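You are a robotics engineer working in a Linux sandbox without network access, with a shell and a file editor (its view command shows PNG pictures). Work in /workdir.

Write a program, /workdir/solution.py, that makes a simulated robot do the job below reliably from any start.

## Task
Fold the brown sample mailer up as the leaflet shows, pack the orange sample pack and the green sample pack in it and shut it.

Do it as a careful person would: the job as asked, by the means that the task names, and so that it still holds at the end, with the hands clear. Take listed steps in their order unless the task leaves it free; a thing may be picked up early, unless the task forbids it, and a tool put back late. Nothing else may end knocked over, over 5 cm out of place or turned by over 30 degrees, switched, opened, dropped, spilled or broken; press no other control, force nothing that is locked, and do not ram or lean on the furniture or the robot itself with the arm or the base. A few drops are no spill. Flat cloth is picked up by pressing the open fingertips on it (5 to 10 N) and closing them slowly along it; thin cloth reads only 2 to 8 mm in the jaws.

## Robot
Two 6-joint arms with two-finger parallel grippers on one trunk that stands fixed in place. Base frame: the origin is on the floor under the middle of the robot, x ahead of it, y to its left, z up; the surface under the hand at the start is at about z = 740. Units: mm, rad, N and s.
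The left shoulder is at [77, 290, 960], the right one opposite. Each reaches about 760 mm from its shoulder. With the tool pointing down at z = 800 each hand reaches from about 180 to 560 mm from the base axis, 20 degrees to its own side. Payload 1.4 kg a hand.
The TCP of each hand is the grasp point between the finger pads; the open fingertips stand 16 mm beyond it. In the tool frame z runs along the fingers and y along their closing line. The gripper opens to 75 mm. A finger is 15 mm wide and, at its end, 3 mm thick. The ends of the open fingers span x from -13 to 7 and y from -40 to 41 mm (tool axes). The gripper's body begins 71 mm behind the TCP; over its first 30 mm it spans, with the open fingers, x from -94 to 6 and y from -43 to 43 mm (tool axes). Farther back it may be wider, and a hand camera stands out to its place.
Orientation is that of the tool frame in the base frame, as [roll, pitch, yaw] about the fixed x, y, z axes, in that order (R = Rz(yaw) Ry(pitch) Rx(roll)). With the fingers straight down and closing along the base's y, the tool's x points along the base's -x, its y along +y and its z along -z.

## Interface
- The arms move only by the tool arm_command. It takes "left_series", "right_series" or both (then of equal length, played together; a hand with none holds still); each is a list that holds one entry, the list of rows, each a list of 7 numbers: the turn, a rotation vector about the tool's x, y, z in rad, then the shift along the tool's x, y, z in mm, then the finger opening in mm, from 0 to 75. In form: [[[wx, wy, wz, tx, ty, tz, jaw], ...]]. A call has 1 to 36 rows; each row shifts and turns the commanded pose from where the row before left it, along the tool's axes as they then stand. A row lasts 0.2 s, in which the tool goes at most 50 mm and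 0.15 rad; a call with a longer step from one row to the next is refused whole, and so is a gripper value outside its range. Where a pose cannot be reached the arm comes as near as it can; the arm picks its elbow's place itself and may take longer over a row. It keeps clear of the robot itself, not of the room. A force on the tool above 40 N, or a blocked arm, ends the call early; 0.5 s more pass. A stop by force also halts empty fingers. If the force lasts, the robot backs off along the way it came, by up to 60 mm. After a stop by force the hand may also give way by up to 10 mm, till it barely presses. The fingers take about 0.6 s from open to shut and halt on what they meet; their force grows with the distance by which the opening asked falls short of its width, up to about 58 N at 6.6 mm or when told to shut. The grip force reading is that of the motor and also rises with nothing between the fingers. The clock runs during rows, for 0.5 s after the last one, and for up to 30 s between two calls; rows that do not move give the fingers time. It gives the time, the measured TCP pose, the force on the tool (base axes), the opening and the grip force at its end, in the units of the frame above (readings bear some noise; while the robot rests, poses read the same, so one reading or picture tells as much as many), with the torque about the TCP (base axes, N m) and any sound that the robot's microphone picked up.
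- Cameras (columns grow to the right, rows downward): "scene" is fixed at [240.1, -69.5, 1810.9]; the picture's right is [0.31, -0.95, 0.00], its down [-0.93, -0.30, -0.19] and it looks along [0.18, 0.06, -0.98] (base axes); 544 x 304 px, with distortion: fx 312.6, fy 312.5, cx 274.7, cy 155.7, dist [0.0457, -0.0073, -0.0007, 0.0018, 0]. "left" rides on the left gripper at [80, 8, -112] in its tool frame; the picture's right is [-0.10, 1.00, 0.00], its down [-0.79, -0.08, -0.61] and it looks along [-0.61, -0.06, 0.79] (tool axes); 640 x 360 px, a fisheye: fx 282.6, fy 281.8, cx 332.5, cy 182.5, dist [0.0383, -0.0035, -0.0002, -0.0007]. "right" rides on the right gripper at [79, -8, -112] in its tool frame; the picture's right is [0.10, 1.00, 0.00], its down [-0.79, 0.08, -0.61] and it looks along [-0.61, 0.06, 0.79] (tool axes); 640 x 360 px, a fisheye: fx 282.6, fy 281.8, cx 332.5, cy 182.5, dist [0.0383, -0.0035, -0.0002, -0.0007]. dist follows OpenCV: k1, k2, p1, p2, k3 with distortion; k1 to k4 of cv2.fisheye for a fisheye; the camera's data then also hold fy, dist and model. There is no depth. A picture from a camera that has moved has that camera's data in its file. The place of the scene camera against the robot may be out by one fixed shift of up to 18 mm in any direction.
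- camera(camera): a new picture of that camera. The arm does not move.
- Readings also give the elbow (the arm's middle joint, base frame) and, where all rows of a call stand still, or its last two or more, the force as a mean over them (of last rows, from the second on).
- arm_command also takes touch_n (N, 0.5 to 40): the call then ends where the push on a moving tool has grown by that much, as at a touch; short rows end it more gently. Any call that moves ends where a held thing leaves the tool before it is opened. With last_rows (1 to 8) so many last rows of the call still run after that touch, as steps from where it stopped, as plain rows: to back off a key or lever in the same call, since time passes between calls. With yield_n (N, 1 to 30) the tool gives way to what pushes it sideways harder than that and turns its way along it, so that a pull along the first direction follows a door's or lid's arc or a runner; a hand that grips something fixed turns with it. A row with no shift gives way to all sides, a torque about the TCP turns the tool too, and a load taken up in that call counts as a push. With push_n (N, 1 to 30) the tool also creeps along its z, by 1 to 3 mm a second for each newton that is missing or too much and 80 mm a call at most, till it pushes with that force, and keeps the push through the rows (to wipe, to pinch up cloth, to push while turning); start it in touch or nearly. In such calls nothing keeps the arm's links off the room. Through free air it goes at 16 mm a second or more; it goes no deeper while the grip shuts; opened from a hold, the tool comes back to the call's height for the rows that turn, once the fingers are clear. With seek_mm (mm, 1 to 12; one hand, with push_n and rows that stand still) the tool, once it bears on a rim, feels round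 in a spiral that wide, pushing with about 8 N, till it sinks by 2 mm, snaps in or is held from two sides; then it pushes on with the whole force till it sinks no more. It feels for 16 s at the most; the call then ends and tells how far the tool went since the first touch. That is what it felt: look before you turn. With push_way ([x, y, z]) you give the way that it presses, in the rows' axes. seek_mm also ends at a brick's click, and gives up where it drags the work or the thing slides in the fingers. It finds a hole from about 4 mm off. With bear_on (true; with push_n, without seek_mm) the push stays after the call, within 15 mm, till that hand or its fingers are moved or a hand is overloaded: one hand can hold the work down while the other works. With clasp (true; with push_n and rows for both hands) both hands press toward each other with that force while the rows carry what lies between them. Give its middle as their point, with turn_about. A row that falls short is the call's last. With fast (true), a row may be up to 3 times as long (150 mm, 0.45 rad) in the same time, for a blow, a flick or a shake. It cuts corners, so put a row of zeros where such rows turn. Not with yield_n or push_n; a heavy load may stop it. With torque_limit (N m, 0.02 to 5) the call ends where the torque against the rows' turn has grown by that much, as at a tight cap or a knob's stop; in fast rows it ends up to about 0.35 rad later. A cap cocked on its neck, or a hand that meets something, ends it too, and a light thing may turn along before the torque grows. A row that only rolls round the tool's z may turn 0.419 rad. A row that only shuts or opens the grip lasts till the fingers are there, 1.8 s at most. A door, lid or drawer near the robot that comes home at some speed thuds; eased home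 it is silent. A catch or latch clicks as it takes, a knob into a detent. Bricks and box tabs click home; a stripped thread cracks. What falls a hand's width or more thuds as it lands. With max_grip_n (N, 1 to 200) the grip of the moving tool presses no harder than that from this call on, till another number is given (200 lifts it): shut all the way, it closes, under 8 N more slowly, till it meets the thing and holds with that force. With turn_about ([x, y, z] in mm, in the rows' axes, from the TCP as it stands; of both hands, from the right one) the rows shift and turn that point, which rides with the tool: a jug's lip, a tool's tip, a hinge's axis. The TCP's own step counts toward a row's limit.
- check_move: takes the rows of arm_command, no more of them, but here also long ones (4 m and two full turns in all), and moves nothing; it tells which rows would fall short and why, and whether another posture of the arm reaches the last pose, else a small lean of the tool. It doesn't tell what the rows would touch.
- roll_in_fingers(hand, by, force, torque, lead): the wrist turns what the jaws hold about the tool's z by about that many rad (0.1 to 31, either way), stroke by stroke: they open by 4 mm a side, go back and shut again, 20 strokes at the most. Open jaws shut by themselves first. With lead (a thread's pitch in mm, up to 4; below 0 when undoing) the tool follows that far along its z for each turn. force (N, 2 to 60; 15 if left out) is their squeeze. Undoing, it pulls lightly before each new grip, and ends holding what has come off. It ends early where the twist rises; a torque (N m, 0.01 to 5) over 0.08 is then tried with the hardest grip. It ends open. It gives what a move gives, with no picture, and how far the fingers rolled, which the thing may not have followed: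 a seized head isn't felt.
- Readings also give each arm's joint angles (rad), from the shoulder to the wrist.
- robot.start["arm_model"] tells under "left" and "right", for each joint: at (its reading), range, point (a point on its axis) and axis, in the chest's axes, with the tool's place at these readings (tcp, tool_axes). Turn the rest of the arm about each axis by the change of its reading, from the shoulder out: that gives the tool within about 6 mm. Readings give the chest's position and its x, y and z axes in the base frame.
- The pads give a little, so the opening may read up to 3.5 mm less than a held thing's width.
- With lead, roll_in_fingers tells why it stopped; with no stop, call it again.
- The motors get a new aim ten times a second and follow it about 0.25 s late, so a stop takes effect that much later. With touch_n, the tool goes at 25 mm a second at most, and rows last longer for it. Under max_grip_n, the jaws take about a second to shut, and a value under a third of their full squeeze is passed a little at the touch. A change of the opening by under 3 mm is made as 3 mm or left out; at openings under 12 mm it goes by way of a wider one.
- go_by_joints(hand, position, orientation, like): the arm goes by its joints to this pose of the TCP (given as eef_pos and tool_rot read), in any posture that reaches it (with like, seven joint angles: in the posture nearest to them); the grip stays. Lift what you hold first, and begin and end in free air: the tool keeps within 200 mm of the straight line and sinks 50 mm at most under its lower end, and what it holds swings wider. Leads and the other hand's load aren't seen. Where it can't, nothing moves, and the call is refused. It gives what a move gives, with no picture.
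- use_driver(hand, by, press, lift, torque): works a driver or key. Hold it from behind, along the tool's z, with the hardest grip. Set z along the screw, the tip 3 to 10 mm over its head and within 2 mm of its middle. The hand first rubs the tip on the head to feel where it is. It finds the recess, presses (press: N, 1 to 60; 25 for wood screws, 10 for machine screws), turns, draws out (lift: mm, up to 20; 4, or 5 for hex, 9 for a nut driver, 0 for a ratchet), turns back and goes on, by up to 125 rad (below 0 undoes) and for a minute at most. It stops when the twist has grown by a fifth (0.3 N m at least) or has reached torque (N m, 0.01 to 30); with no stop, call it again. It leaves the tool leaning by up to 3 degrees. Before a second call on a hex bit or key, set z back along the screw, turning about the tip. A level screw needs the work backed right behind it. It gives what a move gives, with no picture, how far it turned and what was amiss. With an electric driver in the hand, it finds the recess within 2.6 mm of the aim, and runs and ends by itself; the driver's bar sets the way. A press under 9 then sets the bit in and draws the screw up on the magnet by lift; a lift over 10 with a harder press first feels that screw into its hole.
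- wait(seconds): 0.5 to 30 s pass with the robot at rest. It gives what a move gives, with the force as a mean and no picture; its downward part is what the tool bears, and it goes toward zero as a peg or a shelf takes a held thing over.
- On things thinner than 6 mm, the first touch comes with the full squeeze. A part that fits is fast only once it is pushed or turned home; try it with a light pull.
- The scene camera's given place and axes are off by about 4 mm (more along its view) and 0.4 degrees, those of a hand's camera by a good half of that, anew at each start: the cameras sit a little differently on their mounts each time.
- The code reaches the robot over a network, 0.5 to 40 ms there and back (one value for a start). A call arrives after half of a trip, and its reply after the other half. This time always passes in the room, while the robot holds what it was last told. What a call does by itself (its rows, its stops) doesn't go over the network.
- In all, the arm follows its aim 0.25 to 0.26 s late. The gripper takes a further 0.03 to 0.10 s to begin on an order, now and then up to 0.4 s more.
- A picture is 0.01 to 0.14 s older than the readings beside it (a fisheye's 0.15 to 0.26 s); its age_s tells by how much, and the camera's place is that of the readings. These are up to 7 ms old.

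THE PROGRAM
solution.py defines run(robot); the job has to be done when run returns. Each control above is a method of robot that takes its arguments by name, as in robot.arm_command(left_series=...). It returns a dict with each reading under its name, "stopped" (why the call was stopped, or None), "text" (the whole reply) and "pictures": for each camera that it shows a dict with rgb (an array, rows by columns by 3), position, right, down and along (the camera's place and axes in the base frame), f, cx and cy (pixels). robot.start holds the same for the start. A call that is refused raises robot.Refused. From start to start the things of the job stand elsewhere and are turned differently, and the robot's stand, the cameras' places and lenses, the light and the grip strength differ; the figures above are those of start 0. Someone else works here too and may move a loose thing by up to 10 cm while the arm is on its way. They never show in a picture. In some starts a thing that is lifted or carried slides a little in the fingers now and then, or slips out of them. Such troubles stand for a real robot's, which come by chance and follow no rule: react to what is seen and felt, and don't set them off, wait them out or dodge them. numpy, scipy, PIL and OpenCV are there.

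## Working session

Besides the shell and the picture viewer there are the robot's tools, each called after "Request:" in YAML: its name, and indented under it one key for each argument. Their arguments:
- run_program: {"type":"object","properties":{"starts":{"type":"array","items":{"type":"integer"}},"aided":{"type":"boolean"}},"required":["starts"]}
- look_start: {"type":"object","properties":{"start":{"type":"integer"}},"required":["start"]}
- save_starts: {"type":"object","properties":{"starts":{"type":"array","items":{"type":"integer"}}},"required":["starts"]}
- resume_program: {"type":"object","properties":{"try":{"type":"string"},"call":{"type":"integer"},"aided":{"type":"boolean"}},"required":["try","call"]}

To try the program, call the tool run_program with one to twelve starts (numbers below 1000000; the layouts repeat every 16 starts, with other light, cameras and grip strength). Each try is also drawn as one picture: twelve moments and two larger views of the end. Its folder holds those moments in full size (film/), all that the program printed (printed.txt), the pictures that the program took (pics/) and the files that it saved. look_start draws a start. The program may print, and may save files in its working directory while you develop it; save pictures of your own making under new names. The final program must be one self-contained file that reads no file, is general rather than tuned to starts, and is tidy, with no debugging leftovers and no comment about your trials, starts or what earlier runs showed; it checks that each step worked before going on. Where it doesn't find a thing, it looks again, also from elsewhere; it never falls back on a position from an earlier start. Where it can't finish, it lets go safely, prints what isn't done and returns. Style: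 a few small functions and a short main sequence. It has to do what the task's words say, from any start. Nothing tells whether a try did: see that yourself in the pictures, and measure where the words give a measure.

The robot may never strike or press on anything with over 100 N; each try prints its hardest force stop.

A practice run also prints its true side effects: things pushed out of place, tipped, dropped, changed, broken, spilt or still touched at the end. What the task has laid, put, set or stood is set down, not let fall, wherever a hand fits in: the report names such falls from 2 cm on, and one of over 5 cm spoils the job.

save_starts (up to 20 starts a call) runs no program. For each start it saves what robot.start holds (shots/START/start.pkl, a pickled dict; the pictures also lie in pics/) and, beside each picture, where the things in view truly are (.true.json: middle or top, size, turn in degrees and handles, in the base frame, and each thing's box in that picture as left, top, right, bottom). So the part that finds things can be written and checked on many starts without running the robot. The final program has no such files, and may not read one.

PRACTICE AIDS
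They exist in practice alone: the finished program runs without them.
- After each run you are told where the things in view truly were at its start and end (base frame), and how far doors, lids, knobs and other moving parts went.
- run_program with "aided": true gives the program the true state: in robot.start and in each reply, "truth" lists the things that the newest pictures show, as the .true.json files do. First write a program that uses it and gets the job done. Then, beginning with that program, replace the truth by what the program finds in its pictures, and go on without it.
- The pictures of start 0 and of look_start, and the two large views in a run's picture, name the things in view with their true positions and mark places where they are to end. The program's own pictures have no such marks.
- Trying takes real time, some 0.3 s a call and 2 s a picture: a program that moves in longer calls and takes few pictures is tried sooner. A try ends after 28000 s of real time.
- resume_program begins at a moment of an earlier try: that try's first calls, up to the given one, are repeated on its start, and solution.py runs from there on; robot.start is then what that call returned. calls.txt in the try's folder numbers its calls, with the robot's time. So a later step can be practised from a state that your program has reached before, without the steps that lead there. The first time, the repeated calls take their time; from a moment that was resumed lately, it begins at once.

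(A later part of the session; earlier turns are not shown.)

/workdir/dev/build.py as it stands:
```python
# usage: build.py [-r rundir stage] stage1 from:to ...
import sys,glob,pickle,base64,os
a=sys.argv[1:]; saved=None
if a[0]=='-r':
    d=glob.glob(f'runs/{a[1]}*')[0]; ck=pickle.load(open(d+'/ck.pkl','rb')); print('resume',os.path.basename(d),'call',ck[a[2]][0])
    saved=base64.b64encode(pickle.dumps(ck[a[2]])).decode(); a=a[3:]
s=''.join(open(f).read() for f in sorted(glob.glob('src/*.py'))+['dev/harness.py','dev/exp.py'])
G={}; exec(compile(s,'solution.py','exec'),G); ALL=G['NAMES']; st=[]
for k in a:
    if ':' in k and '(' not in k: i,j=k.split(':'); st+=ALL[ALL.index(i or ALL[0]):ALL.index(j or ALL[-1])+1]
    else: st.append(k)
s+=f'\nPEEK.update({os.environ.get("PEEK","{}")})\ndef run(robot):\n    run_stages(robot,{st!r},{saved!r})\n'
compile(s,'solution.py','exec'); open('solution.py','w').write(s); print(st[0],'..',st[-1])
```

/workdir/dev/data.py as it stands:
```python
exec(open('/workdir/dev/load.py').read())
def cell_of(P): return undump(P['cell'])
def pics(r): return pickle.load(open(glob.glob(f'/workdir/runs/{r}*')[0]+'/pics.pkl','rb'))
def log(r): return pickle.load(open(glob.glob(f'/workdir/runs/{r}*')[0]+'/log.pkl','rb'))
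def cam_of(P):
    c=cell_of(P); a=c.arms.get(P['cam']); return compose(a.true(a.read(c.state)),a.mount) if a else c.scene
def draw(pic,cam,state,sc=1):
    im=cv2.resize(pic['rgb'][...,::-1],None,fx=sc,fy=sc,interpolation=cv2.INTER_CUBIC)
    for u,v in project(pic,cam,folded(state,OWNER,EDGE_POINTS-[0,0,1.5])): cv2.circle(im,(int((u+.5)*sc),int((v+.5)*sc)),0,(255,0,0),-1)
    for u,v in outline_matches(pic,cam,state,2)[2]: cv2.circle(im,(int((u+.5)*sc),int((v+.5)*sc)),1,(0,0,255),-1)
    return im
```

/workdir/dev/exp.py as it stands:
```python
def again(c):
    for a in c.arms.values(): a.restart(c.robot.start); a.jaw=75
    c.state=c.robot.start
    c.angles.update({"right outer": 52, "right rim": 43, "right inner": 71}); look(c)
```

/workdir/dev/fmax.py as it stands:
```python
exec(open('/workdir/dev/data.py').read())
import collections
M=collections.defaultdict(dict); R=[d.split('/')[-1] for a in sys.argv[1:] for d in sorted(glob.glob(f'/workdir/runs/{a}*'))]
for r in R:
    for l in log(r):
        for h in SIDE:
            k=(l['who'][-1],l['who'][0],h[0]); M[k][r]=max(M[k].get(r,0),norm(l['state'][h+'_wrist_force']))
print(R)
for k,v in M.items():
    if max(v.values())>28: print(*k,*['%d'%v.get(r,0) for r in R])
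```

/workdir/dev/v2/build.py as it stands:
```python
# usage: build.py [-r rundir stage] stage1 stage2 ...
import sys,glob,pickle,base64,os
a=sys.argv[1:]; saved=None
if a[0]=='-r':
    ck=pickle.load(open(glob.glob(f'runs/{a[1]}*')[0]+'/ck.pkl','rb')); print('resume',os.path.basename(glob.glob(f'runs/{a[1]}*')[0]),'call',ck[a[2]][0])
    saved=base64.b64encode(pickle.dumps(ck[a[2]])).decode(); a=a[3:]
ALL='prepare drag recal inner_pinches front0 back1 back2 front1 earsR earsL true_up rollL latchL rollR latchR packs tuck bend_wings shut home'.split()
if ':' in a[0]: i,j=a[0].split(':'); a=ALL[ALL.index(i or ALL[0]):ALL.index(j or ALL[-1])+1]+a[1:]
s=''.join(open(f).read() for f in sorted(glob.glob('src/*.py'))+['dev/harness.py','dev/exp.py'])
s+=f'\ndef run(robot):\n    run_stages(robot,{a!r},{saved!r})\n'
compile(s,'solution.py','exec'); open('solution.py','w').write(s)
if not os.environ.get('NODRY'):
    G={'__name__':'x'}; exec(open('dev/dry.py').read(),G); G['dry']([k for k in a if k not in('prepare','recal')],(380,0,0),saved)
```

```bash
cd /workdir; python3 dev/p.py 123 "" | head -50 | cut -c1-150
```

```text
# 123_start9
406 watch: |[7 -10 0]| Lo=90 Li=89 Ro=52 Rt=43 Ri=71 LFe=90 RFe=89 LBe=90 RBe=89 lid=-46 Lw=7
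409 LOOK [391 -13 0] moved [7 -10 1] F=90 B=89 lid=-46 LFe=90 LBe=90 Lw=2(7) Lo=90 Lt=88 Li=91 RFe=87 RBe=90 Ro=51 Rt=43 Ri=71
410 clamp: L[-23 198 114] e[-3 -2 -1] f[3 -1 -1] g40/0 Lt=90 F=90 B=90
411 clamp: L[-20 92 36] e[-2 -3 1] f[-1 0 2] g40/0
412 clamp: L[-18 92 37] e[0 -2 2] f[0 -2 0] g9/31 |[0 -2 0]|
413 clamp: L[-20 92 36] e[-2 -3 1] f[0 1 9] g9/31 |[-1 -3 -1]|
414 watch: |[-1 -3 -1]|
416 LOOK [391 -14 0] err[-1 -2 0] Lw=2(7)
417 roll_side: R[19 -122 125] e[-1 2 2] f[3 0 -2] g74/0 |[-1 -2 0]|
418 roll_side: R[24 -90 33] e[4 4 8] f[-1 -2 2] g11/1 |[-1 2 0]| Ro=90 Rt=63 Ri=113
419 lock_tabs: R[25 -88 18] e[1 4 4] f[-2 -2 2] g19/1 |[-1 2 0]| Rt=68 Ri=102
420 press: R[25 -88 18] e[1 4 4] f[0 -1 7] g19/1 |[-1 2 0]|
421 press: R[24 -87 17] e[0 4 4] f[-1 0 9] g19/1 |[-1 2 0]|
422 press: R[24 -88 16] e[0 4 4] f[-2 0 14] g19/1 |[-1 2 0]| Rt=76 Ri=94
423 press: R[24 -88 16] e[0 4 4] f[-3 -2 18] g19/0 |[-1 2 0]|
424 press: R[24 -89 15] e[0 3 4] f[-4 -2 21] g19/1 |[-1 2 0]|
425 press: R[24 -88 14] e[0 3 4] f[-6 -3 25] g19/1 |[-1 2 0]|
426 lock_tabs: R[23 -90 20] e[-1 4 3] f[-1 1 0] g14/0 |[-1 2 -1]| Rt=65 Ri=109
427 lock_tabs: R[24 -92 18] e[0 2 1] f[-4 -2 4] g14/1 L[-18 96 35] f[-2 0 11] g9/30
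428 lock_tabs: R[25 -94 18] e[1 2 1] f[1 2 0] g9/34 Rt=69
429 lock_tabs: R[25 -90 18] e[1 3 1] f[-2 -2 3] g15/0 Rt=66
430 lock_tabs: R[26 -94 19] e[2 2 2] f[1 3 2] g9/6 Ri=112
431 lock_tabs: R[26 -98 17] e[2 -2 1] f[-4 7 10] g9/6
432 press: R[25 -98 16] e[1 -2 2] f[-6 6 20] g9/6 Rt=71 Ri=109
[call 433 heard: click, click]
433 press: R[25 -100 14] e[1 -4 1] f[-9 7 25] g9/32 Rt=80 Ri=100
434 lock_tabs: R[26 -94 18] e[2 -1 1] f[0 -1 -2] g16/0
435 lock_tabs: R[24 -93 14] f[-5 -1 22] g15/0 Rt=90 Ri=90
436 lock_tabs: R[28 -94 14] e[4 0 5] f[-11 -4 27] g12/2 |[2 0 0]|
437 lock_tabs: R[28 -94 15] e[4 2 6] f[-6 -2 24] g9/24 |[2 0 0]|
438 release_tray: R[28 -94 20] e[4 2 2] f[2 2 -4] g9/24 z2 t1|
439 unclamp: R[28 -94 20] e[4 2 2] f[2 1 -4] g9/24 z2 t1|
440 unclamp: R[28 -94 20] e[4 2 2] f[0 0 0] g34/0
441 unclamp: R[-16 -222 96] e[-2 -2 0] f[3 1 -1] g34/0
443 release_tray: L[-19 95 44] f[0 0 -1] g9/22 |[-4 0 -1]|
444 unclamp: L[-19 95 44] f[0 0 -2] g9/22 |[-4 0 -1]|
445 unclamp: L[-18 96 44] f[1 -2 -3] g34/0 |[-4 0 -1]| Li=92
446 unclamp: L[-14 220 96] f[3 -2 -1] g34/0 |[-4 0 -1]|
447 watch: |[-4 0 0]|
448 watch: |[-4 0 0]|
451 LOOK [387 -13 0] moved [-4 1 0] Lw=3(7) RFe=90 Ro=90 Rt=88 Ri=91
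END release_tray 870
```

```bash
cd /workdir; : > dev/exp.py; python3 dev/build.py :
```

```text
calibrate .. shut_lid
```

Request:
run_program:
  starts: [11,13,1,6,16,19,20,25]
  aided: true

```text
start 11: the program ran to its end; ended at 934 s after 539 calls; force stops 0; side effects: none; picture: runs/124_start11/film.png
truly, at the start (base frame, mm): brown sample mailer middle [399.0, 15.0, 741.0], turned -73.0 degrees; orange sample pack middle [562.0, 434.0, 749.0], turned 109.0 degrees; brown sample mailer inside top [403.0, 16.0, 743.0], turned -73.0 degrees; green sample pack middle [445.0, -364.0, 749.0], turned -105.0 degrees; brown sample mailer left inner wall middle [342.0, 205.0, 741.0], turned to 0.0 degrees (shut 90.0, open 0.0); brown sample mailer left wall top middle [352.0, 173.0, 741.0], turned to 0.0 degrees (shut 90.0, open 0.0); brown sample mailer left outer wall middle [362.0, 139.0, 741.0], turned to 0.0 degrees (shut 90.0, open 0.0); brown sample mailer left back ear middle [452.0, 158.0, 741.0], turned to 0.0 degrees (shut 90.0, open 0.0); brown sample mailer left front ear middle [277.0, 106.0, 741.0], turned to -0.0 degrees (shut 90.0, open 0.0); brown sample mailer right front ear middle [347.0, -129.0, 741.0], turned to -0.0 degrees (shut 90.0, open 0.0); brown sample mailer front wall middle [311.0, -12.0, 741.0], turned to 0.0 degrees (shut 90.0, open 0.0); brown sample mailer left lid wing middle [546.0, 174.0, 741.0], turned to 0.0 degrees (shut 90.0, open 0.0); brown sample mailer back wall middle [489.0, 41.0, 741.0], turned to -0.0 degrees (shut 90.0, open 0.0); brown sample mailer right outer wall middle [437.0, -110.0, 741.0], turned to 0.0 degrees (shut 90.0, open 0.0); brown sample mailer right wall top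 middle [447.0, -143.0, 741.0], turned to 0.0 degrees (shut 90.0, open 0.0); brown sample mailer lid middle [576.0, 67.0, 741.0], turned to 0.0 degrees (shut 90.0, open 0.0)
truly, at the end (base frame, mm): brown sample mailer left wall top middle [386.0, 102.0, 805.0], turned to 87.5 degrees (shut 90.0, open 0.0); brown sample mailer right wall top middle [387.0, -88.0, 805.0], turned to 88.7 degrees (shut 90.0, open 0.0); brown sample mailer left outer wall middle [386.0, 106.0, 773.0], turned to 89.6 degrees (shut 90.0, open 0.0); brown sample mailer left lid wing middle [386.0, 92.0, 779.0], turned to 94.7 degrees (shut 90.0, open 0.0); brown sample mailer left inner wall middle [386.0, 99.0, 774.0], turned to 91.9 degrees (shut 90.0, open 0.0); brown sample mailer right outer wall middle [387.0, -91.0, 773.0], turned to 89.6 degrees (shut 90.0, open 0.0); brown sample mailer right lid wing middle [388.0, -79.0, 779.0], turned to 91.0 degrees (shut 90.0, open 0.0); brown sample mailer right inner wall middle [387.0, -84.0, 774.0], turned to 90.7 degrees (shut 90.0, open 0.0); brown sample mailer lid middle [387.0, 7.0, 802.0], turned to 91.1 degrees (shut 90.0, open 0.0); brown sample mailer back wall middle [447.0, 8.0, 773.0], turned to 91.1 degrees (shut 90.0, open 0.0); brown sample mailer front wall middle [325.0, 7.0, 773.0], turned to 89.3 degrees (shut 90.0, open 0.0)
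truly, parts that move: brown sample mailer left inner wall turns from 90 (shut) to 0 (open) degrees: 0 at the start, -0.1 to 128.1 on the way, 91.9 at the end; brown sample mailer left wall top turns from 90 (shut) to 0 (open) degrees: 0 at the start, -0.5 to 90.2 on the way, 87.5 at the end; brown sample mailer left outer wall turns from 90 (shut) to 0 (open) degrees: 0 at the start, -0.1 to 90.5 on the way, 89.6 at the end; brown sample mailer left back ear turns from 90 (shut) to 0 (open) degrees: 0 at the start, -78.2 to 154.9 on the way, 89.5 at the end; brown sample mailer left front ear turns from 90 (shut) to 0 (open) degrees: -0 at the start, -58.4 to 157.4 on the way, 89.5 at the end; brown sample mailer right front ear turns from 90 (shut) to 0 (open) degrees: -0 at the start, -58.4 to 154.8 on the way, 89.5 at the end; brown sample mailer front wall turns from 90 (shut) to 0 (open) degrees: 0 at the start, 0 to 154.8 on the way, 89.3 at the end; brown sample mailer left lid wing turns from 90 (shut) to 0 (open) degrees: 0 at the start, -0.7 to 158.8 on the way, 94.7 at the end
END shut_lid 934.1

start 13: the program ran to its end; ended at 933 s after 542 calls; force stops 0; side effects: none; picture: runs/124_start13/film.png
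truly, at the start (base frame, mm): brown sample mailer middle [425.0, 74.0, 741.0], turned -127.0 degrees; orange sample pack middle [496.0, 451.0, 749.0], turned 141.0 degrees; brown sample mailer inside top [428.0, 72.0, 743.0], turned -127.0 degrees; green sample pack middle [478.0, -289.0, 749.0], turned 107.0 degrees; brown sample mailer left front ear middle [426.0, 227.0, 741.0], turned to -0.0 degrees (shut 90.0, open 0.0); brown sample mailer right lid wing middle [505.0, -126.0, 741.0], turned to 0.0 degrees (shut 90.0, open 0.0); brown sample mailer front wall middle [351.0, 131.0, 741.0], turned to 0.0 degrees (shut 90.0, open 0.0); brown sample mailer right inner wall middle [304.0, -84.0, 741.0], turned to 0.0 degrees (shut 90.0, open 0.0)
truly, at the end (base frame, mm): brown sample mailer left wall top middle [387.0, 104.0, 805.0], turned to 87.7 degrees (shut 90.0, open 0.0); brown sample mailer right wall top middle [390.0, -86.0, 805.0], turned to 88.6 degrees (shut 90.0, open 0.0); brown sample mailer left outer wall middle [387.0, 107.0, 773.0], turned to 89.6 degrees (shut 90.0, open 0.0); brown sample mailer left lid wing middle [387.0, 94.0, 779.0], turned to 93.9 degrees (shut 90.0, open 0.0); brown sample mailer left inner wall middle [387.0, 100.0, 774.0], turned to 91.6 degrees (shut 90.0, open 0.0); brown sample mailer right outer wall middle [390.0, -90.0, 773.0], turned to 89.6 degrees (shut 90.0, open 0.0); brown sample mailer right lid wing middle [390.0, -78.0, 779.0], turned to 91.1 degrees (shut 90.0, open 0.0); brown sample mailer right inner wall middle [390.0, -83.0, 774.0], turned to 90.7 degrees (shut 90.0, open 0.0); brown sample mailer lid middle [389.0, 9.0, 802.0], turned to 91.1 degrees (shut 90.0, open 0.0); brown sample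 mailer back wall middle [449.0, 10.0, 773.0], turned to 91.1 degrees (shut 90.0, open 0.0); brown sample mailer front wall middle [326.0, 8.0, 773.0], turned to 89.3 degrees (shut 90.0, open 0.0)
truly, parts that move: brown sample mailer left front ear turns from 90 (shut) to 0 (open) degrees: -0 at the start, -56.8 to 157.6 on the way, 89.5 at the end; brown sample mailer right lid wing turns from 90 (shut) to 0 (open) degrees: 0 at the start, 0 to 154.7 on the way, 91.1 at the end; brown sample mailer front wall turns from 90 (shut) to 0 (open) degrees: 0 at the start, 0 to 154.4 on the way, 89.3 at the end; brown sample mailer right inner wall turns from 90 (shut) to 0 (open) degrees: 0 at the start, 0 to 127.1 on the way, 90.7 at the end; brown sample mailer left outer wall turns from 90 (shut) to 0 (open) degrees: 0 at the start, -0.1 to 90.4 on the way, 89.6 at the end; brown sample mailer left wall top turns from 90 (shut) to 0 (open) degrees: 0 at the start, -0.7 to 90.5 on the way, 87.7 at the end; brown sample mailer left inner wall turns from 90 (shut) to 0 (open) degrees: 0 at the start, 0 to 123.2 on the way, 91.6 at the end; brown sample mailer right back ear turns from 90 (shut) to 0 (open) degrees: 0 at the start, -78.9 to 157.7 on the way, 89.5 at the end
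END shut_lid 932.7

start 1: the program ran to its end; ended at 940 s after 554 calls; force stops 0; side effects: none; picture: runs/124_start1/film.png
truly, at the start (base frame, mm): brown sample mailer middle [429.0, 80.0, 741.0], turned -55.0 degrees; orange sample pack middle [452.0, 429.0, 749.0], turned 130.0 degrees; brown sample mailer inside top [432.0, 82.0, 743.0], turned -55.0 degrees; green sample pack middle [472.0, -198.0, 749.0], turned 24.0 degrees; brown sample mailer left outer wall middle [355.0, 187.0, 741.0], turned to 0.0 degrees (shut 90.0, open 0.0); brown sample mailer left wall top middle [335.0, 215.0, 741.0], turned to 0.0 degrees (shut 90.0, open 0.0); brown sample mailer left inner wall middle [315.0, 244.0, 741.0], turned to 0.0 degrees (shut 90.0, open 0.0); brown sample mailer left front ear middle [284.0, 128.0, 741.0], turned to -0.0 degrees (shut 90.0, open 0.0); brown sample mailer left back ear middle [434.0, 233.0, 741.0], turned to 0.0 degrees (shut 90.0, open 0.0); brown sample mailer front wall middle [352.0, 27.0, 741.0], turned to 0.0 degrees (shut 90.0, open 0.0); brown sample mailer back wall middle [505.0, 133.0, 741.0], turned to -0.0 degrees (shut 90.0, open 0.0); brown sample mailer left lid wing middle [518.0, 276.0, 741.0], turned to 0.0 degrees (shut 90.0, open 0.0); brown sample mailer lid middle [580.0, 185.0, 741.0], turned to 0.0 degrees (shut 90.0, open 0.0); brown sample mailer right outer wall middle [503.0, -27.0, 741.0], turned to 0.0 degrees (shut 90.0, open 0.0); brown sample mailer right front ear middle [423.0, -73.0, 741.0], turned to -0.0 degrees (shut 90.0, open 0.0); brown sample mailer right back ear middle [574.0, 32.0, 741.0], turned to 0.0 degrees (shut 90.0, open 0.0)
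truly, at the end (base frame, mm): brown sample mailer left wall top middle [388.0, 111.0, 805.0], turned to 87.5 degrees (shut 90.0, open 0.0); brown sample mailer right wall top middle [392.0, -79.0, 805.0], turned to 88.4 degrees (shut 90.0, open 0.0); brown sample mailer left outer wall middle [388.0, 115.0, 773.0], turned to 89.6 degrees (shut 90.0, open 0.0); brown sample mailer left lid wing middle [389.0, 102.0, 779.0], turned to 93.6 degrees (shut 90.0, open 0.0); brown sample mailer left inner wall middle [388.0, 107.0, 774.0], turned to 91.9 degrees (shut 90.0, open 0.0); brown sample mailer right outer wall middle [392.0, -82.0, 773.0], turned to 89.6 degrees (shut 90.0, open 0.0); brown sample mailer right lid wing middle [392.0, -71.0, 779.0], turned to 89.2 degrees (shut 90.0, open 0.0); brown sample mailer right inner wall middle [392.0, -75.0, 774.0], turned to 90.9 degrees (shut 90.0, open 0.0); brown sample mailer lid middle [391.0, 16.0, 802.0], turned to 91.1 degrees (shut 90.0, open 0.0); brown sample mailer back wall middle [451.0, 17.0, 773.0], turned to 91.1 degrees (shut 90.0, open 0.0); brown sample mailer front wall middle [328.0, 15.0, 773.0], turned to 89.3 degrees (shut 90.0, open 0.0)
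truly, parts that move: brown sample mailer left outer wall turns from 90 (shut) to 0 (open) degrees: 0 at the start, -0.1 to 90.5 on the way, 89.6 at the end; brown sample mailer left wall top turns from 90 (shut) to 0 (open) degrees: 0 at the start, -0.4 to 90.5 on the way, 87.5 at the end; brown sample mailer left inner wall turns from 90 (shut) to 0 (open) degrees: 0 at the start, 0 to 127.7 on the way, 91.9 at the end; brown sample mailer left front ear turns from 90 (shut) to 0 (open) degrees: -0 at the start, -40.7 to 157.8 on the way, 89.5 at the end; brown sample mailer left back ear turns from 90 (shut) to 0 (open) degrees: 0 at the start, -78.8 to 154.8 on the way, 89.5 at the end; brown sample mailer front wall turns from 90 (shut) to 0 (open) degrees: 0 at the start, 0 to 149.9 on the way, 89.3 at the end; brown sample mailer back wall turns from 90 (shut) to 0 (open) degrees: -0 at the start, -0.8 to 161.3 on the way, 91.1 at the end; brown sample mailer left lid wing turns from 90 (shut) to 0 (open) degrees: 0 at the start, 0 to 156.9 on the way, 93.6 at the end
END shut_lid 939.9

start 6: the program ran to its end; ended at 960 s after 548 calls; force stops 0; side effects: none; picture: runs/124_start6/film.png
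truly, at the start (base frame, mm): brown sample mailer middle [453.0, -95.0, 741.0], turned -147.0 degrees; orange sample pack middle [387.0, 337.0, 749.0], turned 98.0 degrees; brown sample mailer inside top [455.0, -98.0, 743.0], turned -147.0 degrees; green sample pack middle [380.0, -372.0, 749.0], turned 84.0 degrees; brown sample mailer front wall middle [402.0, -17.0, 741.0], turned to 0.0 degrees (shut 90.0, open 0.0); brown sample mailer right front ear middle [300.0, -85.0, 741.0], turned to -0.0 degrees (shut 90.0, open 0.0); brown sample mailer right inner wall middle [287.0, -204.0, 741.0], turned to 0.0 degrees (shut 90.0, open 0.0); brown sample mailer right wall top middle [315.0, -185.0, 741.0], turned to 0.0 degrees (shut 90.0, open 0.0); brown sample mailer left front ear middle [505.0, 49.0, 741.0], turned to -0.0 degrees (shut 90.0, open 0.0); brown sample mailer right outer wall middle [344.0, -166.0, 741.0], turned to 0.0 degrees (shut 90.0, open 0.0); brown sample mailer right back ear middle [401.0, -239.0, 741.0], turned to 0.0 degrees (shut 90.0, open 0.0); brown sample mailer right lid wing middle [462.0, -311.0, 741.0], turned to 0.0 degrees (shut 90.0, open 0.0); brown sample mailer back wall middle [504.0, -173.0, 741.0], turned to -0.0 degrees (shut 90.0, open 0.0); brown sample mailer left outer wall middle [562.0, -24.0, 741.0], turned to 0.0 degrees (shut 90.0, open 0.0); brown sample mailer left wall top middle [591.0, -5.0, 741.0], turned to 0.0 degrees (shut 90.0, open 0.0); brown sample mailer lid middle [554.0, -249.0, 741.0], turned to 0.0 degrees (shut 90.0, open 0.0)
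truly, at the end (base frame, mm): brown sample mailer left wall top middle [388.0, 103.0, 805.0], turned to 87.1 degrees (shut 90.0, open 0.0); brown sample mailer right wall top middle [394.0, -87.0, 805.0], turned to 88.7 degrees (shut 90.0, open 0.0); brown sample mailer left outer wall middle [388.0, 106.0, 773.0], turned to 89.6 degrees (shut 90.0, open 0.0); brown sample mailer left lid wing middle [389.0, 94.0, 779.0], turned to 93.2 degrees (shut 90.0, open 0.0); brown sample mailer left inner wall middle [389.0, 99.0, 774.0], turned to 92.3 degrees (shut 90.0, open 0.0); brown sample mailer right outer wall middle [394.0, -91.0, 773.0], turned to 89.6 degrees (shut 90.0, open 0.0); brown sample mailer right lid wing middle [394.0, -79.0, 779.0], turned to 89.9 degrees (shut 90.0, open 0.0); brown sample mailer right inner wall middle [394.0, -83.0, 774.0], turned to 90.7 degrees (shut 90.0, open 0.0); brown sample mailer lid middle [392.0, 8.0, 802.0], turned to 91.1 degrees (shut 90.0, open 0.0); brown sample mailer back wall middle [452.0, 10.0, 773.0], turned to 91.1 degrees (shut 90.0, open 0.0); brown sample mailer front wall middle [329.0, 6.0, 773.0], turned to 89.3 degrees (shut 90.0, open 0.0)
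truly, parts that move: brown sample mailer front wall turns from 90 (shut) to 0 (open) degrees: 0 at the start, 0 to 155.2 on the way, 89.3 at the end; brown sample mailer right front ear turns from 90 (shut) to 0 (open) degrees: -0 at the start, -59.7 to 155 on the way, 89.5 at the end; brown sample mailer right inner wall turns from 90 (shut) to 0 (open) degrees: 0 at the start, -0.2 to 127.7 on the way, 90.7 at the end; brown sample mailer right wall top turns from 90 (shut) to 0 (open) degrees: 0 at the start, -0.6 to 90.3 on the way, 88.7 at the end; brown sample mailer left front ear turns from 90 (shut) to 0 (open) degrees: -0 at the start, -59.7 to 155.1 on the way, 89.5 at the end; brown sample mailer right outer wall turns from 90 (shut) to 0 (open) degrees: 0 at the start, -0.1 to 90.5 on the way, 89.6 at the end; brown sample mailer right back ear turns from 90 (shut) to 0 (open) degrees: 0 at the start, -77.6 to 157.2 on the way, 89.5 at the end; brown sample mailer right lid wing turns from 90 (shut) to 0 (open) degrees: 0 at the start, 0 to 152.9 on the way, 89.9 at the end
END shut_lid 960.1

start 16: the program ran to its end; ended at 991 s after 597 calls; force stops 0; side effects: none; picture: runs/124_start16/film.png
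truly, at the start (base frame, mm): brown sample mailer middle [307.0, -7.0, 741.0], turned -90.0 degrees; orange sample pack middle [333.0, 301.0, 749.0], turned -58.0 degrees; brown sample mailer inside top [311.0, -7.0, 743.0], turned -90.0 degrees; green sample pack middle [406.0, -346.0, 749.0], turned 161.0 degrees; brown sample mailer left outer wall middle [306.0, 123.0, 741.0], turned to 0.0 degrees (shut 90.0, open 0.0); brown sample mailer left wall top middle [306.0, 158.0, 741.0], turned to 0.0 degrees (shut 90.0, open 0.0); brown sample mailer left back ear middle [398.0, 116.0, 741.0], turned to 0.0 degrees (shut 90.0, open 0.0); brown sample mailer left inner wall middle [306.0, 192.0, 741.0], turned to 0.0 degrees (shut 90.0, open 0.0); brown sample mailer left front ear middle [215.0, 115.0, 741.0], turned to -0.0 degrees (shut 90.0, open 0.0); brown sample mailer back wall middle [400.0, -6.0, 741.0], turned to -0.0 degrees (shut 90.0, open 0.0); brown sample mailer front wall middle [214.0, -7.0, 741.0], turned to 0.0 degrees (shut 90.0, open 0.0); brown sample mailer right outer wall middle [308.0, -137.0, 741.0], turned to 0.0 degrees (shut 90.0, open 0.0); brown sample mailer left lid wing middle [492.0, 105.0, 741.0], turned to 0.0 degrees (shut 90.0, open 0.0); brown sample mailer right wall top middle [308.0, -172.0, 741.0], turned to 0.0 degrees (shut 90.0, open 0.0); brown sample mailer right inner wall middle [308.0, -206.0, 741.0], turned to 0.0 degrees (shut 90.0, open 0.0); brown sample mailer right front ear middle [216.0, -130.0, 741.0], turned to -0.0 degrees (shut 90.0, open 0.0)
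truly, at the end (base frame, mm): brown sample mailer left wall top middle [376.0, 98.0, 805.0], turned to 87.0 degrees (shut 90.0, open 0.0); brown sample mailer right wall top middle [373.0, -92.0, 805.0], turned to 90.0 degrees (shut 90.0, open 0.0); brown sample mailer left outer wall middle [376.0, 102.0, 773.0], turned to 89.6 degrees (shut 90.0, open 0.0); brown sample mailer left lid wing middle [376.0, 89.0, 779.0], turned to 93.5 degrees (shut 90.0, open 0.0); brown sample mailer left inner wall middle [376.0, 94.0, 774.0], turned to 92.3 degrees (shut 90.0, open 0.0); brown sample mailer right outer wall middle [373.0, -96.0, 773.0], turned to 89.6 degrees (shut 90.0, open 0.0); brown sample mailer right lid wing middle [373.0, -83.0, 779.0], turned to 91.5 degrees (shut 90.0, open 0.0); brown sample mailer right inner wall middle [373.0, -88.0, 773.0], turned to 89.3 degrees (shut 90.0, open 0.0); brown sample mailer lid middle [375.0, 3.0, 802.0], turned to 91.1 degrees (shut 90.0, open 0.0); brown sample mailer back wall middle [435.0, 2.0, 773.0], turned to 91.1 degrees (shut 90.0, open 0.0); brown sample mailer front wall middle [313.0, 4.0, 773.0], turned to 89.3 degrees (shut 90.0, open 0.0)
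truly, parts that move: brown sample mailer left outer wall turns from 90 (shut) to 0 (open) degrees: 0 at the start, -0.1 to 90.6 on the way, 89.6 at the end; brown sample mailer left wall top turns from 90 (shut) to 0 (open) degrees: 0 at the start, -0.4 to 91.2 on the way, 87 at the end; brown sample mailer left back ear turns from 90 (shut) to 0 (open) degrees: 0 at the start, -78.9 to 155.4 on the way, 89.5 at the end; brown sample mailer left inner wall turns from 90 (shut) to 0 (open) degrees: 0 at the start, -0.1 to 129 on the way, 92.3 at the end; brown sample mailer left front ear turns from 90 (shut) to 0 (open) degrees: -0 at the start, -42.7 to 154.2 on the way, 89.5 at the end; brown sample mailer back wall turns from 90 (shut) to 0 (open) degrees: -0 at the start, -0.8 to 161.7 on the way, 91.1 at the end; brown sample mailer front wall turns from 90 (shut) to 0 (open) degrees: 0 at the start, 0 to 150.6 on the way, 89.3 at the end; brown sample mailer right outer wall turns from 90 (shut) to 0 (open) degrees: 0 at the start, -0.1 to 90.4 on the way, 89.6 at the end
END shut_lid 991.0

start 19: the program ran to its end; ended at 984 s after 581 calls; force stops 0; side effects: none; picture: runs/124_start19/film.png
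truly, at the start (base frame, mm): brown sample mailer middle [327.0, 114.0, 741.0], turned -60.0 degrees; orange sample pack middle [319.0, 405.0, 749.0], turned -79.0 degrees; brown sample mailer inside top [330.0, 116.0, 743.0], turned -60.0 degrees; green sample pack middle [425.0, -227.0, 749.0], turned 4.0 degrees; brown sample mailer left back ear middle [344.0, 266.0, 741.0], turned to 0.0 degrees (shut 90.0, open 0.0); brown sample mailer left outer wall middle [261.0, 227.0, 741.0], turned to 0.0 degrees (shut 90.0, open 0.0); brown sample mailer left wall top middle [244.0, 257.0, 741.0], turned to 0.0 degrees (shut 90.0, open 0.0); brown sample mailer back wall middle [407.0, 161.0, 741.0], turned to -0.0 degrees (shut 90.0, open 0.0); brown sample mailer left inner wall middle [227.0, 286.0, 741.0], turned to 0.0 degrees (shut 90.0, open 0.0); brown sample mailer left lid wing middle [431.0, 303.0, 741.0], turned to 0.0 degrees (shut 90.0, open 0.0); brown sample mailer left front ear middle [186.0, 174.0, 741.0], turned to -0.0 degrees (shut 90.0, open 0.0); brown sample mailer lid middle [486.0, 207.0, 741.0], turned to 0.0 degrees (shut 90.0, open 0.0); brown sample mailer front wall middle [247.0, 68.0, 741.0], turned to 0.0 degrees (shut 90.0, open 0.0); brown sample mailer right back ear middle [468.0, 55.0, 741.0], turned to 0.0 degrees (shut 90.0, open 0.0); brown sample mailer right outer wall middle [392.0, 2.0, 741.0], turned to 0.0 degrees (shut 90.0, open 0.0); brown sample mailer tuck flap middle [562.0, 251.0, 741.0], turned to -0.0 degrees (shut 90.0, open 0.0)
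truly, at the end (base frame, mm): brown sample mailer left wall top middle [380.0, 101.0, 805.0], turned to 87.4 degrees (shut 90.0, open 0.0); brown sample mailer right wall top middle [381.0, -90.0, 805.0], turned to 88.6 degrees (shut 90.0, open 0.0); brown sample mailer left outer wall middle [380.0, 104.0, 773.0], turned to 89.6 degrees (shut 90.0, open 0.0); brown sample mailer left lid wing middle [380.0, 91.0, 779.0], turned to 93.4 degrees (shut 90.0, open 0.0); brown sample mailer left inner wall middle [380.0, 97.0, 774.0], turned to 91.9 degrees (shut 90.0, open 0.0); brown sample mailer right outer wall middle [382.0, -93.0, 773.0], turned to 89.6 degrees (shut 90.0, open 0.0); brown sample mailer right lid wing middle [382.0, -81.0, 779.0], turned to 92.4 degrees (shut 90.0, open 0.0); brown sample mailer right inner wall middle [381.0, -86.0, 774.0], turned to 90.7 degrees (shut 90.0, open 0.0); brown sample mailer lid middle [381.0, 5.0, 802.0], turned to 91.1 degrees (shut 90.0, open 0.0); brown sample mailer back wall middle [442.0, 6.0, 773.0], turned to 91.1 degrees (shut 90.0, open 0.0); brown sample mailer front wall middle [319.0, 5.0, 773.0], turned to 89.3 degrees (shut 90.0, open 0.0)
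truly, parts that move: brown sample mailer left back ear turns from 90 (shut) to 0 (open) degrees: 0 at the start, -77.7 to 156.1 on the way, 89.5 at the end; brown sample mailer left outer wall turns from 90 (shut) to 0 (open) degrees: 0 at the start, -0.1 to 90.5 on the way, 89.6 at the end; brown sample mailer left wall top turns from 90 (shut) to 0 (open) degrees: 0 at the start, -0.3 to 90.2 on the way, 87.4 at the end; brown sample mailer back wall turns from 90 (shut) to 0 (open) degrees: -0 at the start, -0.8 to 161 on the way, 91.1 at the end; brown sample mailer left inner wall turns from 90 (shut) to 0 (open) degrees: 0 at the start, 0 to 125.4 on the way, 91.9 at the end; brown sample mailer left lid wing turns from 90 (shut) to 0 (open) degrees: 0 at the start, 0 to 156.3 on the way, 93.4 at the end; brown sample mailer left front ear turns from 90 (shut) to 0 (open) degrees: -0 at the start, -35.5 to 155.1 on the way, 89.5 at the end; brown sample mailer lid turns from 90 (shut) to 0 (open) degrees: 0 at the start, -82.2 to 91.1 on the way, 91.1 at the end
END shut_lid 983.4

start 20: the program ran to its end; ended at 965 s after 572 calls; force stops 0; side effects: none; picture: runs/124_start20/film.png
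truly, at the start (base frame, mm): brown sample mailer middle [332.0, -63.0, 741.0], turned -107.0 degrees; orange sample pack middle [383.0, 291.0, 749.0], turned 150.0 degrees; brown sample mailer inside top [335.0, -64.0, 743.0], turned -107.0 degrees; green sample pack middle [399.0, -352.0, 749.0], turned 117.0 degrees; brown sample mailer left front ear middle [281.0, 82.0, 741.0], turned to -0.0 degrees (shut 90.0, open 0.0); brown sample mailer left outer wall middle [371.0, 61.0, 741.0], turned to 0.0 degrees (shut 90.0, open 0.0); brown sample mailer left wall top middle [381.0, 95.0, 741.0], turned to 0.0 degrees (shut 90.0, open 0.0); brown sample mailer left inner wall middle [391.0, 127.0, 741.0], turned to 0.0 degrees (shut 90.0, open 0.0); brown sample mailer front wall middle [243.0, -35.0, 741.0], turned to 0.0 degrees (shut 90.0, open 0.0); brown sample mailer left back ear middle [456.0, 27.0, 741.0], turned to 0.0 degrees (shut 90.0, open 0.0); brown sample mailer back wall middle [421.0, -91.0, 741.0], turned to -0.0 degrees (shut 90.0, open 0.0); brown sample mailer left lid wing middle [542.0, -13.0, 741.0], turned to 0.0 degrees (shut 90.0, open 0.0); brown sample mailer right front ear middle [207.0, -152.0, 741.0], turned to -0.0 degrees (shut 90.0, open 0.0); brown sample mailer right outer wall middle [293.0, -187.0, 741.0], turned to 0.0 degrees (shut 90.0, open 0.0); brown sample mailer lid middle [508.0, -118.0, 741.0], turned to -0.0 degrees (shut 90.0, open 0.0); brown sample mailer right back ear middle [382.0, -207.0, 741.0], turned to 0.0 degrees (shut 90.0, open 0.0)
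truly, at the end (base frame, mm): brown sample mailer left wall top middle [373.0, 103.0, 805.0], turned to 87.6 degrees (shut 90.0, open 0.0); brown sample mailer right wall top middle [376.0, -88.0, 805.0], turned to 89.5 degrees (shut 90.0, open 0.0); brown sample mailer left outer wall middle [373.0, 106.0, 773.0], turned to 89.6 degrees (shut 90.0, open 0.0); brown sample mailer left lid wing middle [373.0, 93.0, 779.0], turned to 93.5 degrees (shut 90.0, open 0.0); brown sample mailer left inner wall middle [373.0, 99.0, 774.0], turned to 91.7 degrees (shut 90.0, open 0.0); brown sample mailer right outer wall middle [376.0, -91.0, 773.0], turned to 89.6 degrees (shut 90.0, open 0.0); brown sample mailer right lid wing middle [376.0, -79.0, 779.0], turned to 90.5 degrees (shut 90.0, open 0.0); brown sample mailer right inner wall middle [376.0, -84.0, 774.0], turned to 89.9 degrees (shut 90.0, open 0.0); brown sample mailer lid middle [375.0, 7.0, 802.0], turned to 91.1 degrees (shut 90.0, open 0.0); brown sample mailer back wall middle [435.0, 8.0, 773.0], turned to 91.1 degrees (shut 90.0, open 0.0); brown sample mailer front wall middle [312.0, 6.0, 773.0], turned to 89.3 degrees (shut 90.0, open 0.0)
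truly, parts that move: brown sample mailer left front ear turns from 90 (shut) to 0 (open) degrees: -0 at the start, -55.9 to 156.3 on the way, 89.5 at the end; brown sample mailer left outer wall turns from 90 (shut) to 0 (open) degrees: 0 at the start, -0.1 to 90.4 on the way, 89.6 at the end; brown sample mailer left wall top turns from 90 (shut) to 0 (open) degrees: 0 at the start, -1 to 90.6 on the way, 87.6 at the end; brown sample mailer left inner wall turns from 90 (shut) to 0 (open) degrees: 0 at the start, 0 to 124.3 on the way, 91.7 at the end; brown sample mailer front wall turns from 90 (shut) to 0 (open) degrees: 0 at the start, 0 to 154.1 on the way, 89.3 at the end; brown sample mailer left back ear turns from 90 (shut) to 0 (open) degrees: 0 at the start, -78.7 to 157.7 on the way, 89.5 at the end; brown sample mailer back wall turns from 90 (shut) to 0 (open) degrees: -0 at the start, -0.8 to 161.4 on the way, 91.1 at the end; brown sample mailer left lid wing turns from 90 (shut) to 0 (open) degrees: 0 at the start, 0 to 156.6 on the way, 93.5 at the end
END shut_lid 965.2

start 25: the program ran to its end; ended at 957 s after 565 calls; force stops 0; side effects: none; picture: runs/124_start25/film.png
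truly, at the start (base frame, mm): brown sample mailer middle [432.0, -1.0, 741.0], turned -107.0 degrees; orange sample pack middle [491.0, 312.0, 749.0], turned 59.0 degrees; brown sample mailer inside top [436.0, -2.0, 743.0], turned -107.0 degrees; green sample pack middle [498.0, -291.0, 749.0], turned 67.0 degrees; brown sample mailer left front ear middle [380.0, 143.0, 741.0], turned to -0.0 degrees (shut 90.0, open 0.0); brown sample mailer front wall middle [344.0, 26.0, 741.0], turned to 0.0 degrees (shut 90.0, open 0.0); brown sample mailer left outer wall middle [470.0, 124.0, 741.0], turned to 0.0 degrees (shut 90.0, open 0.0); brown sample mailer left wall top middle [480.0, 157.0, 741.0], turned to 0.0 degrees (shut 90.0, open 0.0); brown sample mailer left inner wall middle [490.0, 190.0, 741.0], turned to 0.0 degrees (shut 90.0, open 0.0); brown sample mailer right front ear middle [309.0, -91.0, 741.0], turned to -0.0 degrees (shut 90.0, open 0.0); brown sample mailer left back ear middle [556.0, 90.0, 741.0], turned to 0.0 degrees (shut 90.0, open 0.0); brown sample mailer right outer wall middle [395.0, -125.0, 741.0], turned to 0.0 degrees (shut 90.0, open 0.0); brown sample mailer back wall middle [522.0, -28.0, 741.0], turned to -0.0 degrees (shut 90.0, open 0.0); brown sample mailer right wall top middle [385.0, -159.0, 741.0], turned to 0.0 degrees (shut 90.0, open 0.0); brown sample mailer right inner wall middle [375.0, -191.0, 741.0], turned to 0.0 degrees (shut 90.0, open 0.0); brown sample mailer right back ear middle [485.0, -145.0, 741.0], turned to 0.0 degrees (shut 90.0, open 0.0)
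truly, at the end (base frame, mm): brown sample mailer left wall top middle [372.0, 109.0, 805.0], turned to 87.3 degrees (shut 90.0, open 0.0); brown sample mailer right wall top middle [376.0, -81.0, 805.0], turned to 89.1 degrees (shut 90.0, open 0.0); brown sample mailer left outer wall middle [372.0, 113.0, 773.0], turned to 89.6 degrees (shut 90.0, open 0.0); brown sample mailer left lid wing middle [372.0, 99.0, 779.0], turned to 94.3 degrees (shut 90.0, open 0.0); brown sample mailer left inner wall middle [372.0, 106.0, 774.0], turned to 92.1 degrees (shut 90.0, open 0.0); brown sample mailer right outer wall middle [376.0, -84.0, 773.0], turned to 89.6 degrees (shut 90.0, open 0.0); brown sample mailer right lid wing middle [376.0, -72.0, 779.0], turned to 91.8 degrees (shut 90.0, open 0.0); brown sample mailer right inner wall middle [376.0, -77.0, 774.0], turned to 90.3 degrees (shut 90.0, open 0.0); brown sample mailer lid middle [374.0, 14.0, 802.0], turned to 91.2 degrees (shut 90.0, open 0.0); brown sample mailer back wall middle [435.0, 15.0, 773.0], turned to 91.0 degrees (shut 90.0, open 0.0); brown sample mailer front wall middle [312.0, 13.0, 773.0], turned to 89.3 degrees (shut 90.0, open 0.0)
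truly, parts that move: brown sample mailer left front ear turns from 90 (shut) to 0 (open) degrees: -0 at the start, -37.7 to 156.8 on the way, 89.5 at the end; brown sample mailer front wall turns from 90 (shut) to 0 (open) degrees: 0 at the start, 0 to 149.2 on the way, 89.3 at the end; brown sample mailer left outer wall turns from 90 (shut) to 0 (open) degrees: 0 at the start, -0.1 to 90.5 on the way, 89.6 at the end; brown sample mailer left wall top turns from 90 (shut) to 0 (open) degrees: 0 at the start, -1.3 to 90.4 on the way, 87.3 at the end; brown sample mailer left inner wall turns from 90 (shut) to 0 (open) degrees: 0 at the start, -0.1 to 127.8 on the way, 92.1 at the end; brown sample mailer right front ear turns from 90 (shut) to 0 (open) degrees: -0 at the start, -37.7 to 153.5 on the way, 89.5 at the end; brown sample mailer left back ear turns from 90 (shut) to 0 (open) degrees: 0 at the start, -78.9 to 157.7 on the way, 89.5 at the end; brown sample mailer right outer wall turns from 90 (shut) to 0 (open) degrees: 0 at the start, -0.1 to 90.4 on the way, 89.6 at the end
END shut_lid 956.6
```

```bash
cd /workdir && ls src && wc -l src/*.py && python3 dev/fmax.py 124 | tail -20
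```

```text
a_geom.py
b_mailer.py
b_vision.py
c_motion.py
d_tray.py
e_packs.py
f_lid.py
  163 src/a_geom.py
   58 src/b_mailer.py
  167 src/b_vision.py
  326 src/c_motion.py
  409 src/d_tray.py
  134 src/e_packs.py
  217 src/f_lid.py
 1474 total
raise_back raise_back r 27 27 27 28 28 26 33 28
fold_ears watch r 24 24 24 26 25 24 28 28
fold_ears fold_ear r 24 24 24 27 25 25 29 28
square_ends square_ends r 23 23 24 26 24 24 28 28
square_ends draw_ends_together r 24 24 24 27 25 24 28 28
square_ends settle r 24 24 23 0 0 0 0 28
close_side watch l 25 25 28 26 22 23 28 26
close_side raise_side l 26 26 28 26 22 23 28 24
close_side raise_side r 24 24 24 28 25 24 28 27
close_side settle r 24 24 24 26 24 24 29 27
close_side roll_side l 30 30 26 32 28 31 29 24
close_side roll_side r 23 23 20 26 22 20 29 27
close_side lock_tabs l 32 32 33 34 31 32 35 32
close_side lock_tabs r 29 29 30 33 30 27 30 28
close_side press l 30 30 26 32 31 29 30 29
close_side press r 28 28 27 26 27 28 29 28
close_side unpin l 25 25 25 26 23 25 28 26
release_tray release_tray l 30 30 27 32 30 24 26 31
release_tray unclamp l 30 30 26 30 30 23 25 28
release_tray watch l 30 30 25 28 28 22 23 26
```

```bash
cd /workdir && cat src/*.py > solution.py && python3 -c "import solution; print(solution.run)" && grep -n -i "truth\|open(\|imwrite\|print(" solution.py; tail -90 solution.py
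```

```text
<function run at 0x7fcaee99e520>
1430:                print("While letting go:", trouble)
1442:            print("Trouble:", trouble)
1472:            print("Not done:", "; ".join(rest[0] for rest in STEPS[i:]))
1474:        print("Done:", what)
    cell.go("right", *[over_tuck_crease(b, 90) for b in ((a + 100) / 2, *range(100, 131, 5))], speed=30)
    cell.go("left", at([115, 40, 60], backing), at([105, -8, 35], backing))
    cell.go("left", at([68, -8, 35], backing, push=(-3, 0, 0)), speed=40)
    cell.go("right", over_tuck_crease(135, 118), over_tuck_crease(140, 118), speed=40)
    cell.go("right", over_tuck_crease(145, 118), over_tuck_crease(150, 116), speed=30)
    cell.go("right", over_tuck_crease(156, 114, push=2), over_tuck_crease(161, 110, push=3), speed=30, rest=1)
    for b, front in ((163, (-58, 75)), (167, (-64, 92)), (174, (-64, 88))):
        cell.go("right", across(np.array([front[0], -5, front[1]]), on_lid(b, 84, -5, -1.5), push=3), speed=30)
    cell.go("left", at([80, -8, 35], backing), speed=30)
    cell.go("left", at([105, 30, 50], backing), at([70, 190, 120], backing))


def shut_lid(cell):
    R = tool(90, -30)
    if lid_direction(cell) < 150:
        clear_front(cell)
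        lead_tuck_in(cell)
    cell.go("right", at([-48, -5, 100], R, cell.arms["right"].jaw), at([-42, 0, 86], R), speed=50)
    for z, force in ((74, 3), (67, 5), (66, 8), (66, 11)):
        if cell.pressure("right") < 20:
            cell.go("right", at([-42, 0, z], R, push=-force * UP), speed=30, rest=2)
    height = cell.tip("right")[0][2]
    lift(cell, "right", 120)
    look(cell)
    check(height < 67 and cell.angles["lid"] > 78 and cell.angles["tuck"] > 60, "the lid does not go down flush")


# ---------------------------------------------------------------- the job

def let_go(cell):
    """Set down a pack that is still held, free both hands and bring them up."""
    for hand, arm in cell.arms.items():
        for _ in range(2):
            try:
                if holds_pack(cell, hand) and cell.gap(hand) > 35:
                    put_aside(cell, hand, 100)
                p, R = cell.tip(hand)
                if norm(arm.aim[0] - watch_pose(hand)[0]) > 30:
                    jaw = min(75, cell.gap(hand) + 20 * (cell.gap(hand) > 0.8))
                    cell.go(hand, free(p + 3 * UP, R, jaw), rest=2, max_grip_n=200)
                    cell.go(hand, free(p + (85 * UP if p[2] < 70 else -80 * R[:, 2]), R, jaw))
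                    watch(cell, hand)
                    arm.recover(cell.state)
                break
            except (Failed, cell.robot.Refused) as trouble:
                print("While letting go:", trouble)


def persist(cell, step, *args):
    """Every step ends with its own check. After a miss: let go, look again and do it from the state that shows."""
    for attempt in range(4):
        try:
            if attempt and step is not calibrate:
                look(cell)
            step(cell, *args)
            return True
        except (Failed, cell.robot.Refused) as trouble:
            print("Trouble:", trouble)
            let_go(cell)
    return False


STEPS = [("find the blank", calibrate),
         ("move the orange pack aside", clear_pack, "left"),
         ("move the green pack aside", clear_pack, "right"),
         ("lay the blank square", lay_blank),
         ("turn up the left strip's end", start_side, "left"),
         ("turn up the right strip's end", start_side, "right"),
         ("raise the back wall", raise_back),
         ("raise the front wall", raise_front),
         ("fold the right ears in", fold_ears, "right"),
         ("fold the left ears in", fold_ears, "left"),
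         ("square the end walls", square_ends),
         ("roll and lock the left wall", close_side, "left"),
         ("roll and lock the right wall", close_side, "right"),
         ("let the tray stand", release_tray),
         ("pack the orange pack", stow_pack, "left"),
         ("pack the green pack", stow_pack, "right"),
         ("bend the tuck flap", bend_tuck),
         ("bend the lid's wings", bend_wings),
         ("shut the lid", shut_lid)]


def run(robot):
    cell = Cell(robot)
    for i, (what, *step) in enumerate(STEPS):
        if not persist(cell, *step):
            print("Not done:", "; ".join(rest[0] for rest in STEPS[i:]))
            return
        print("Done:", what)
```

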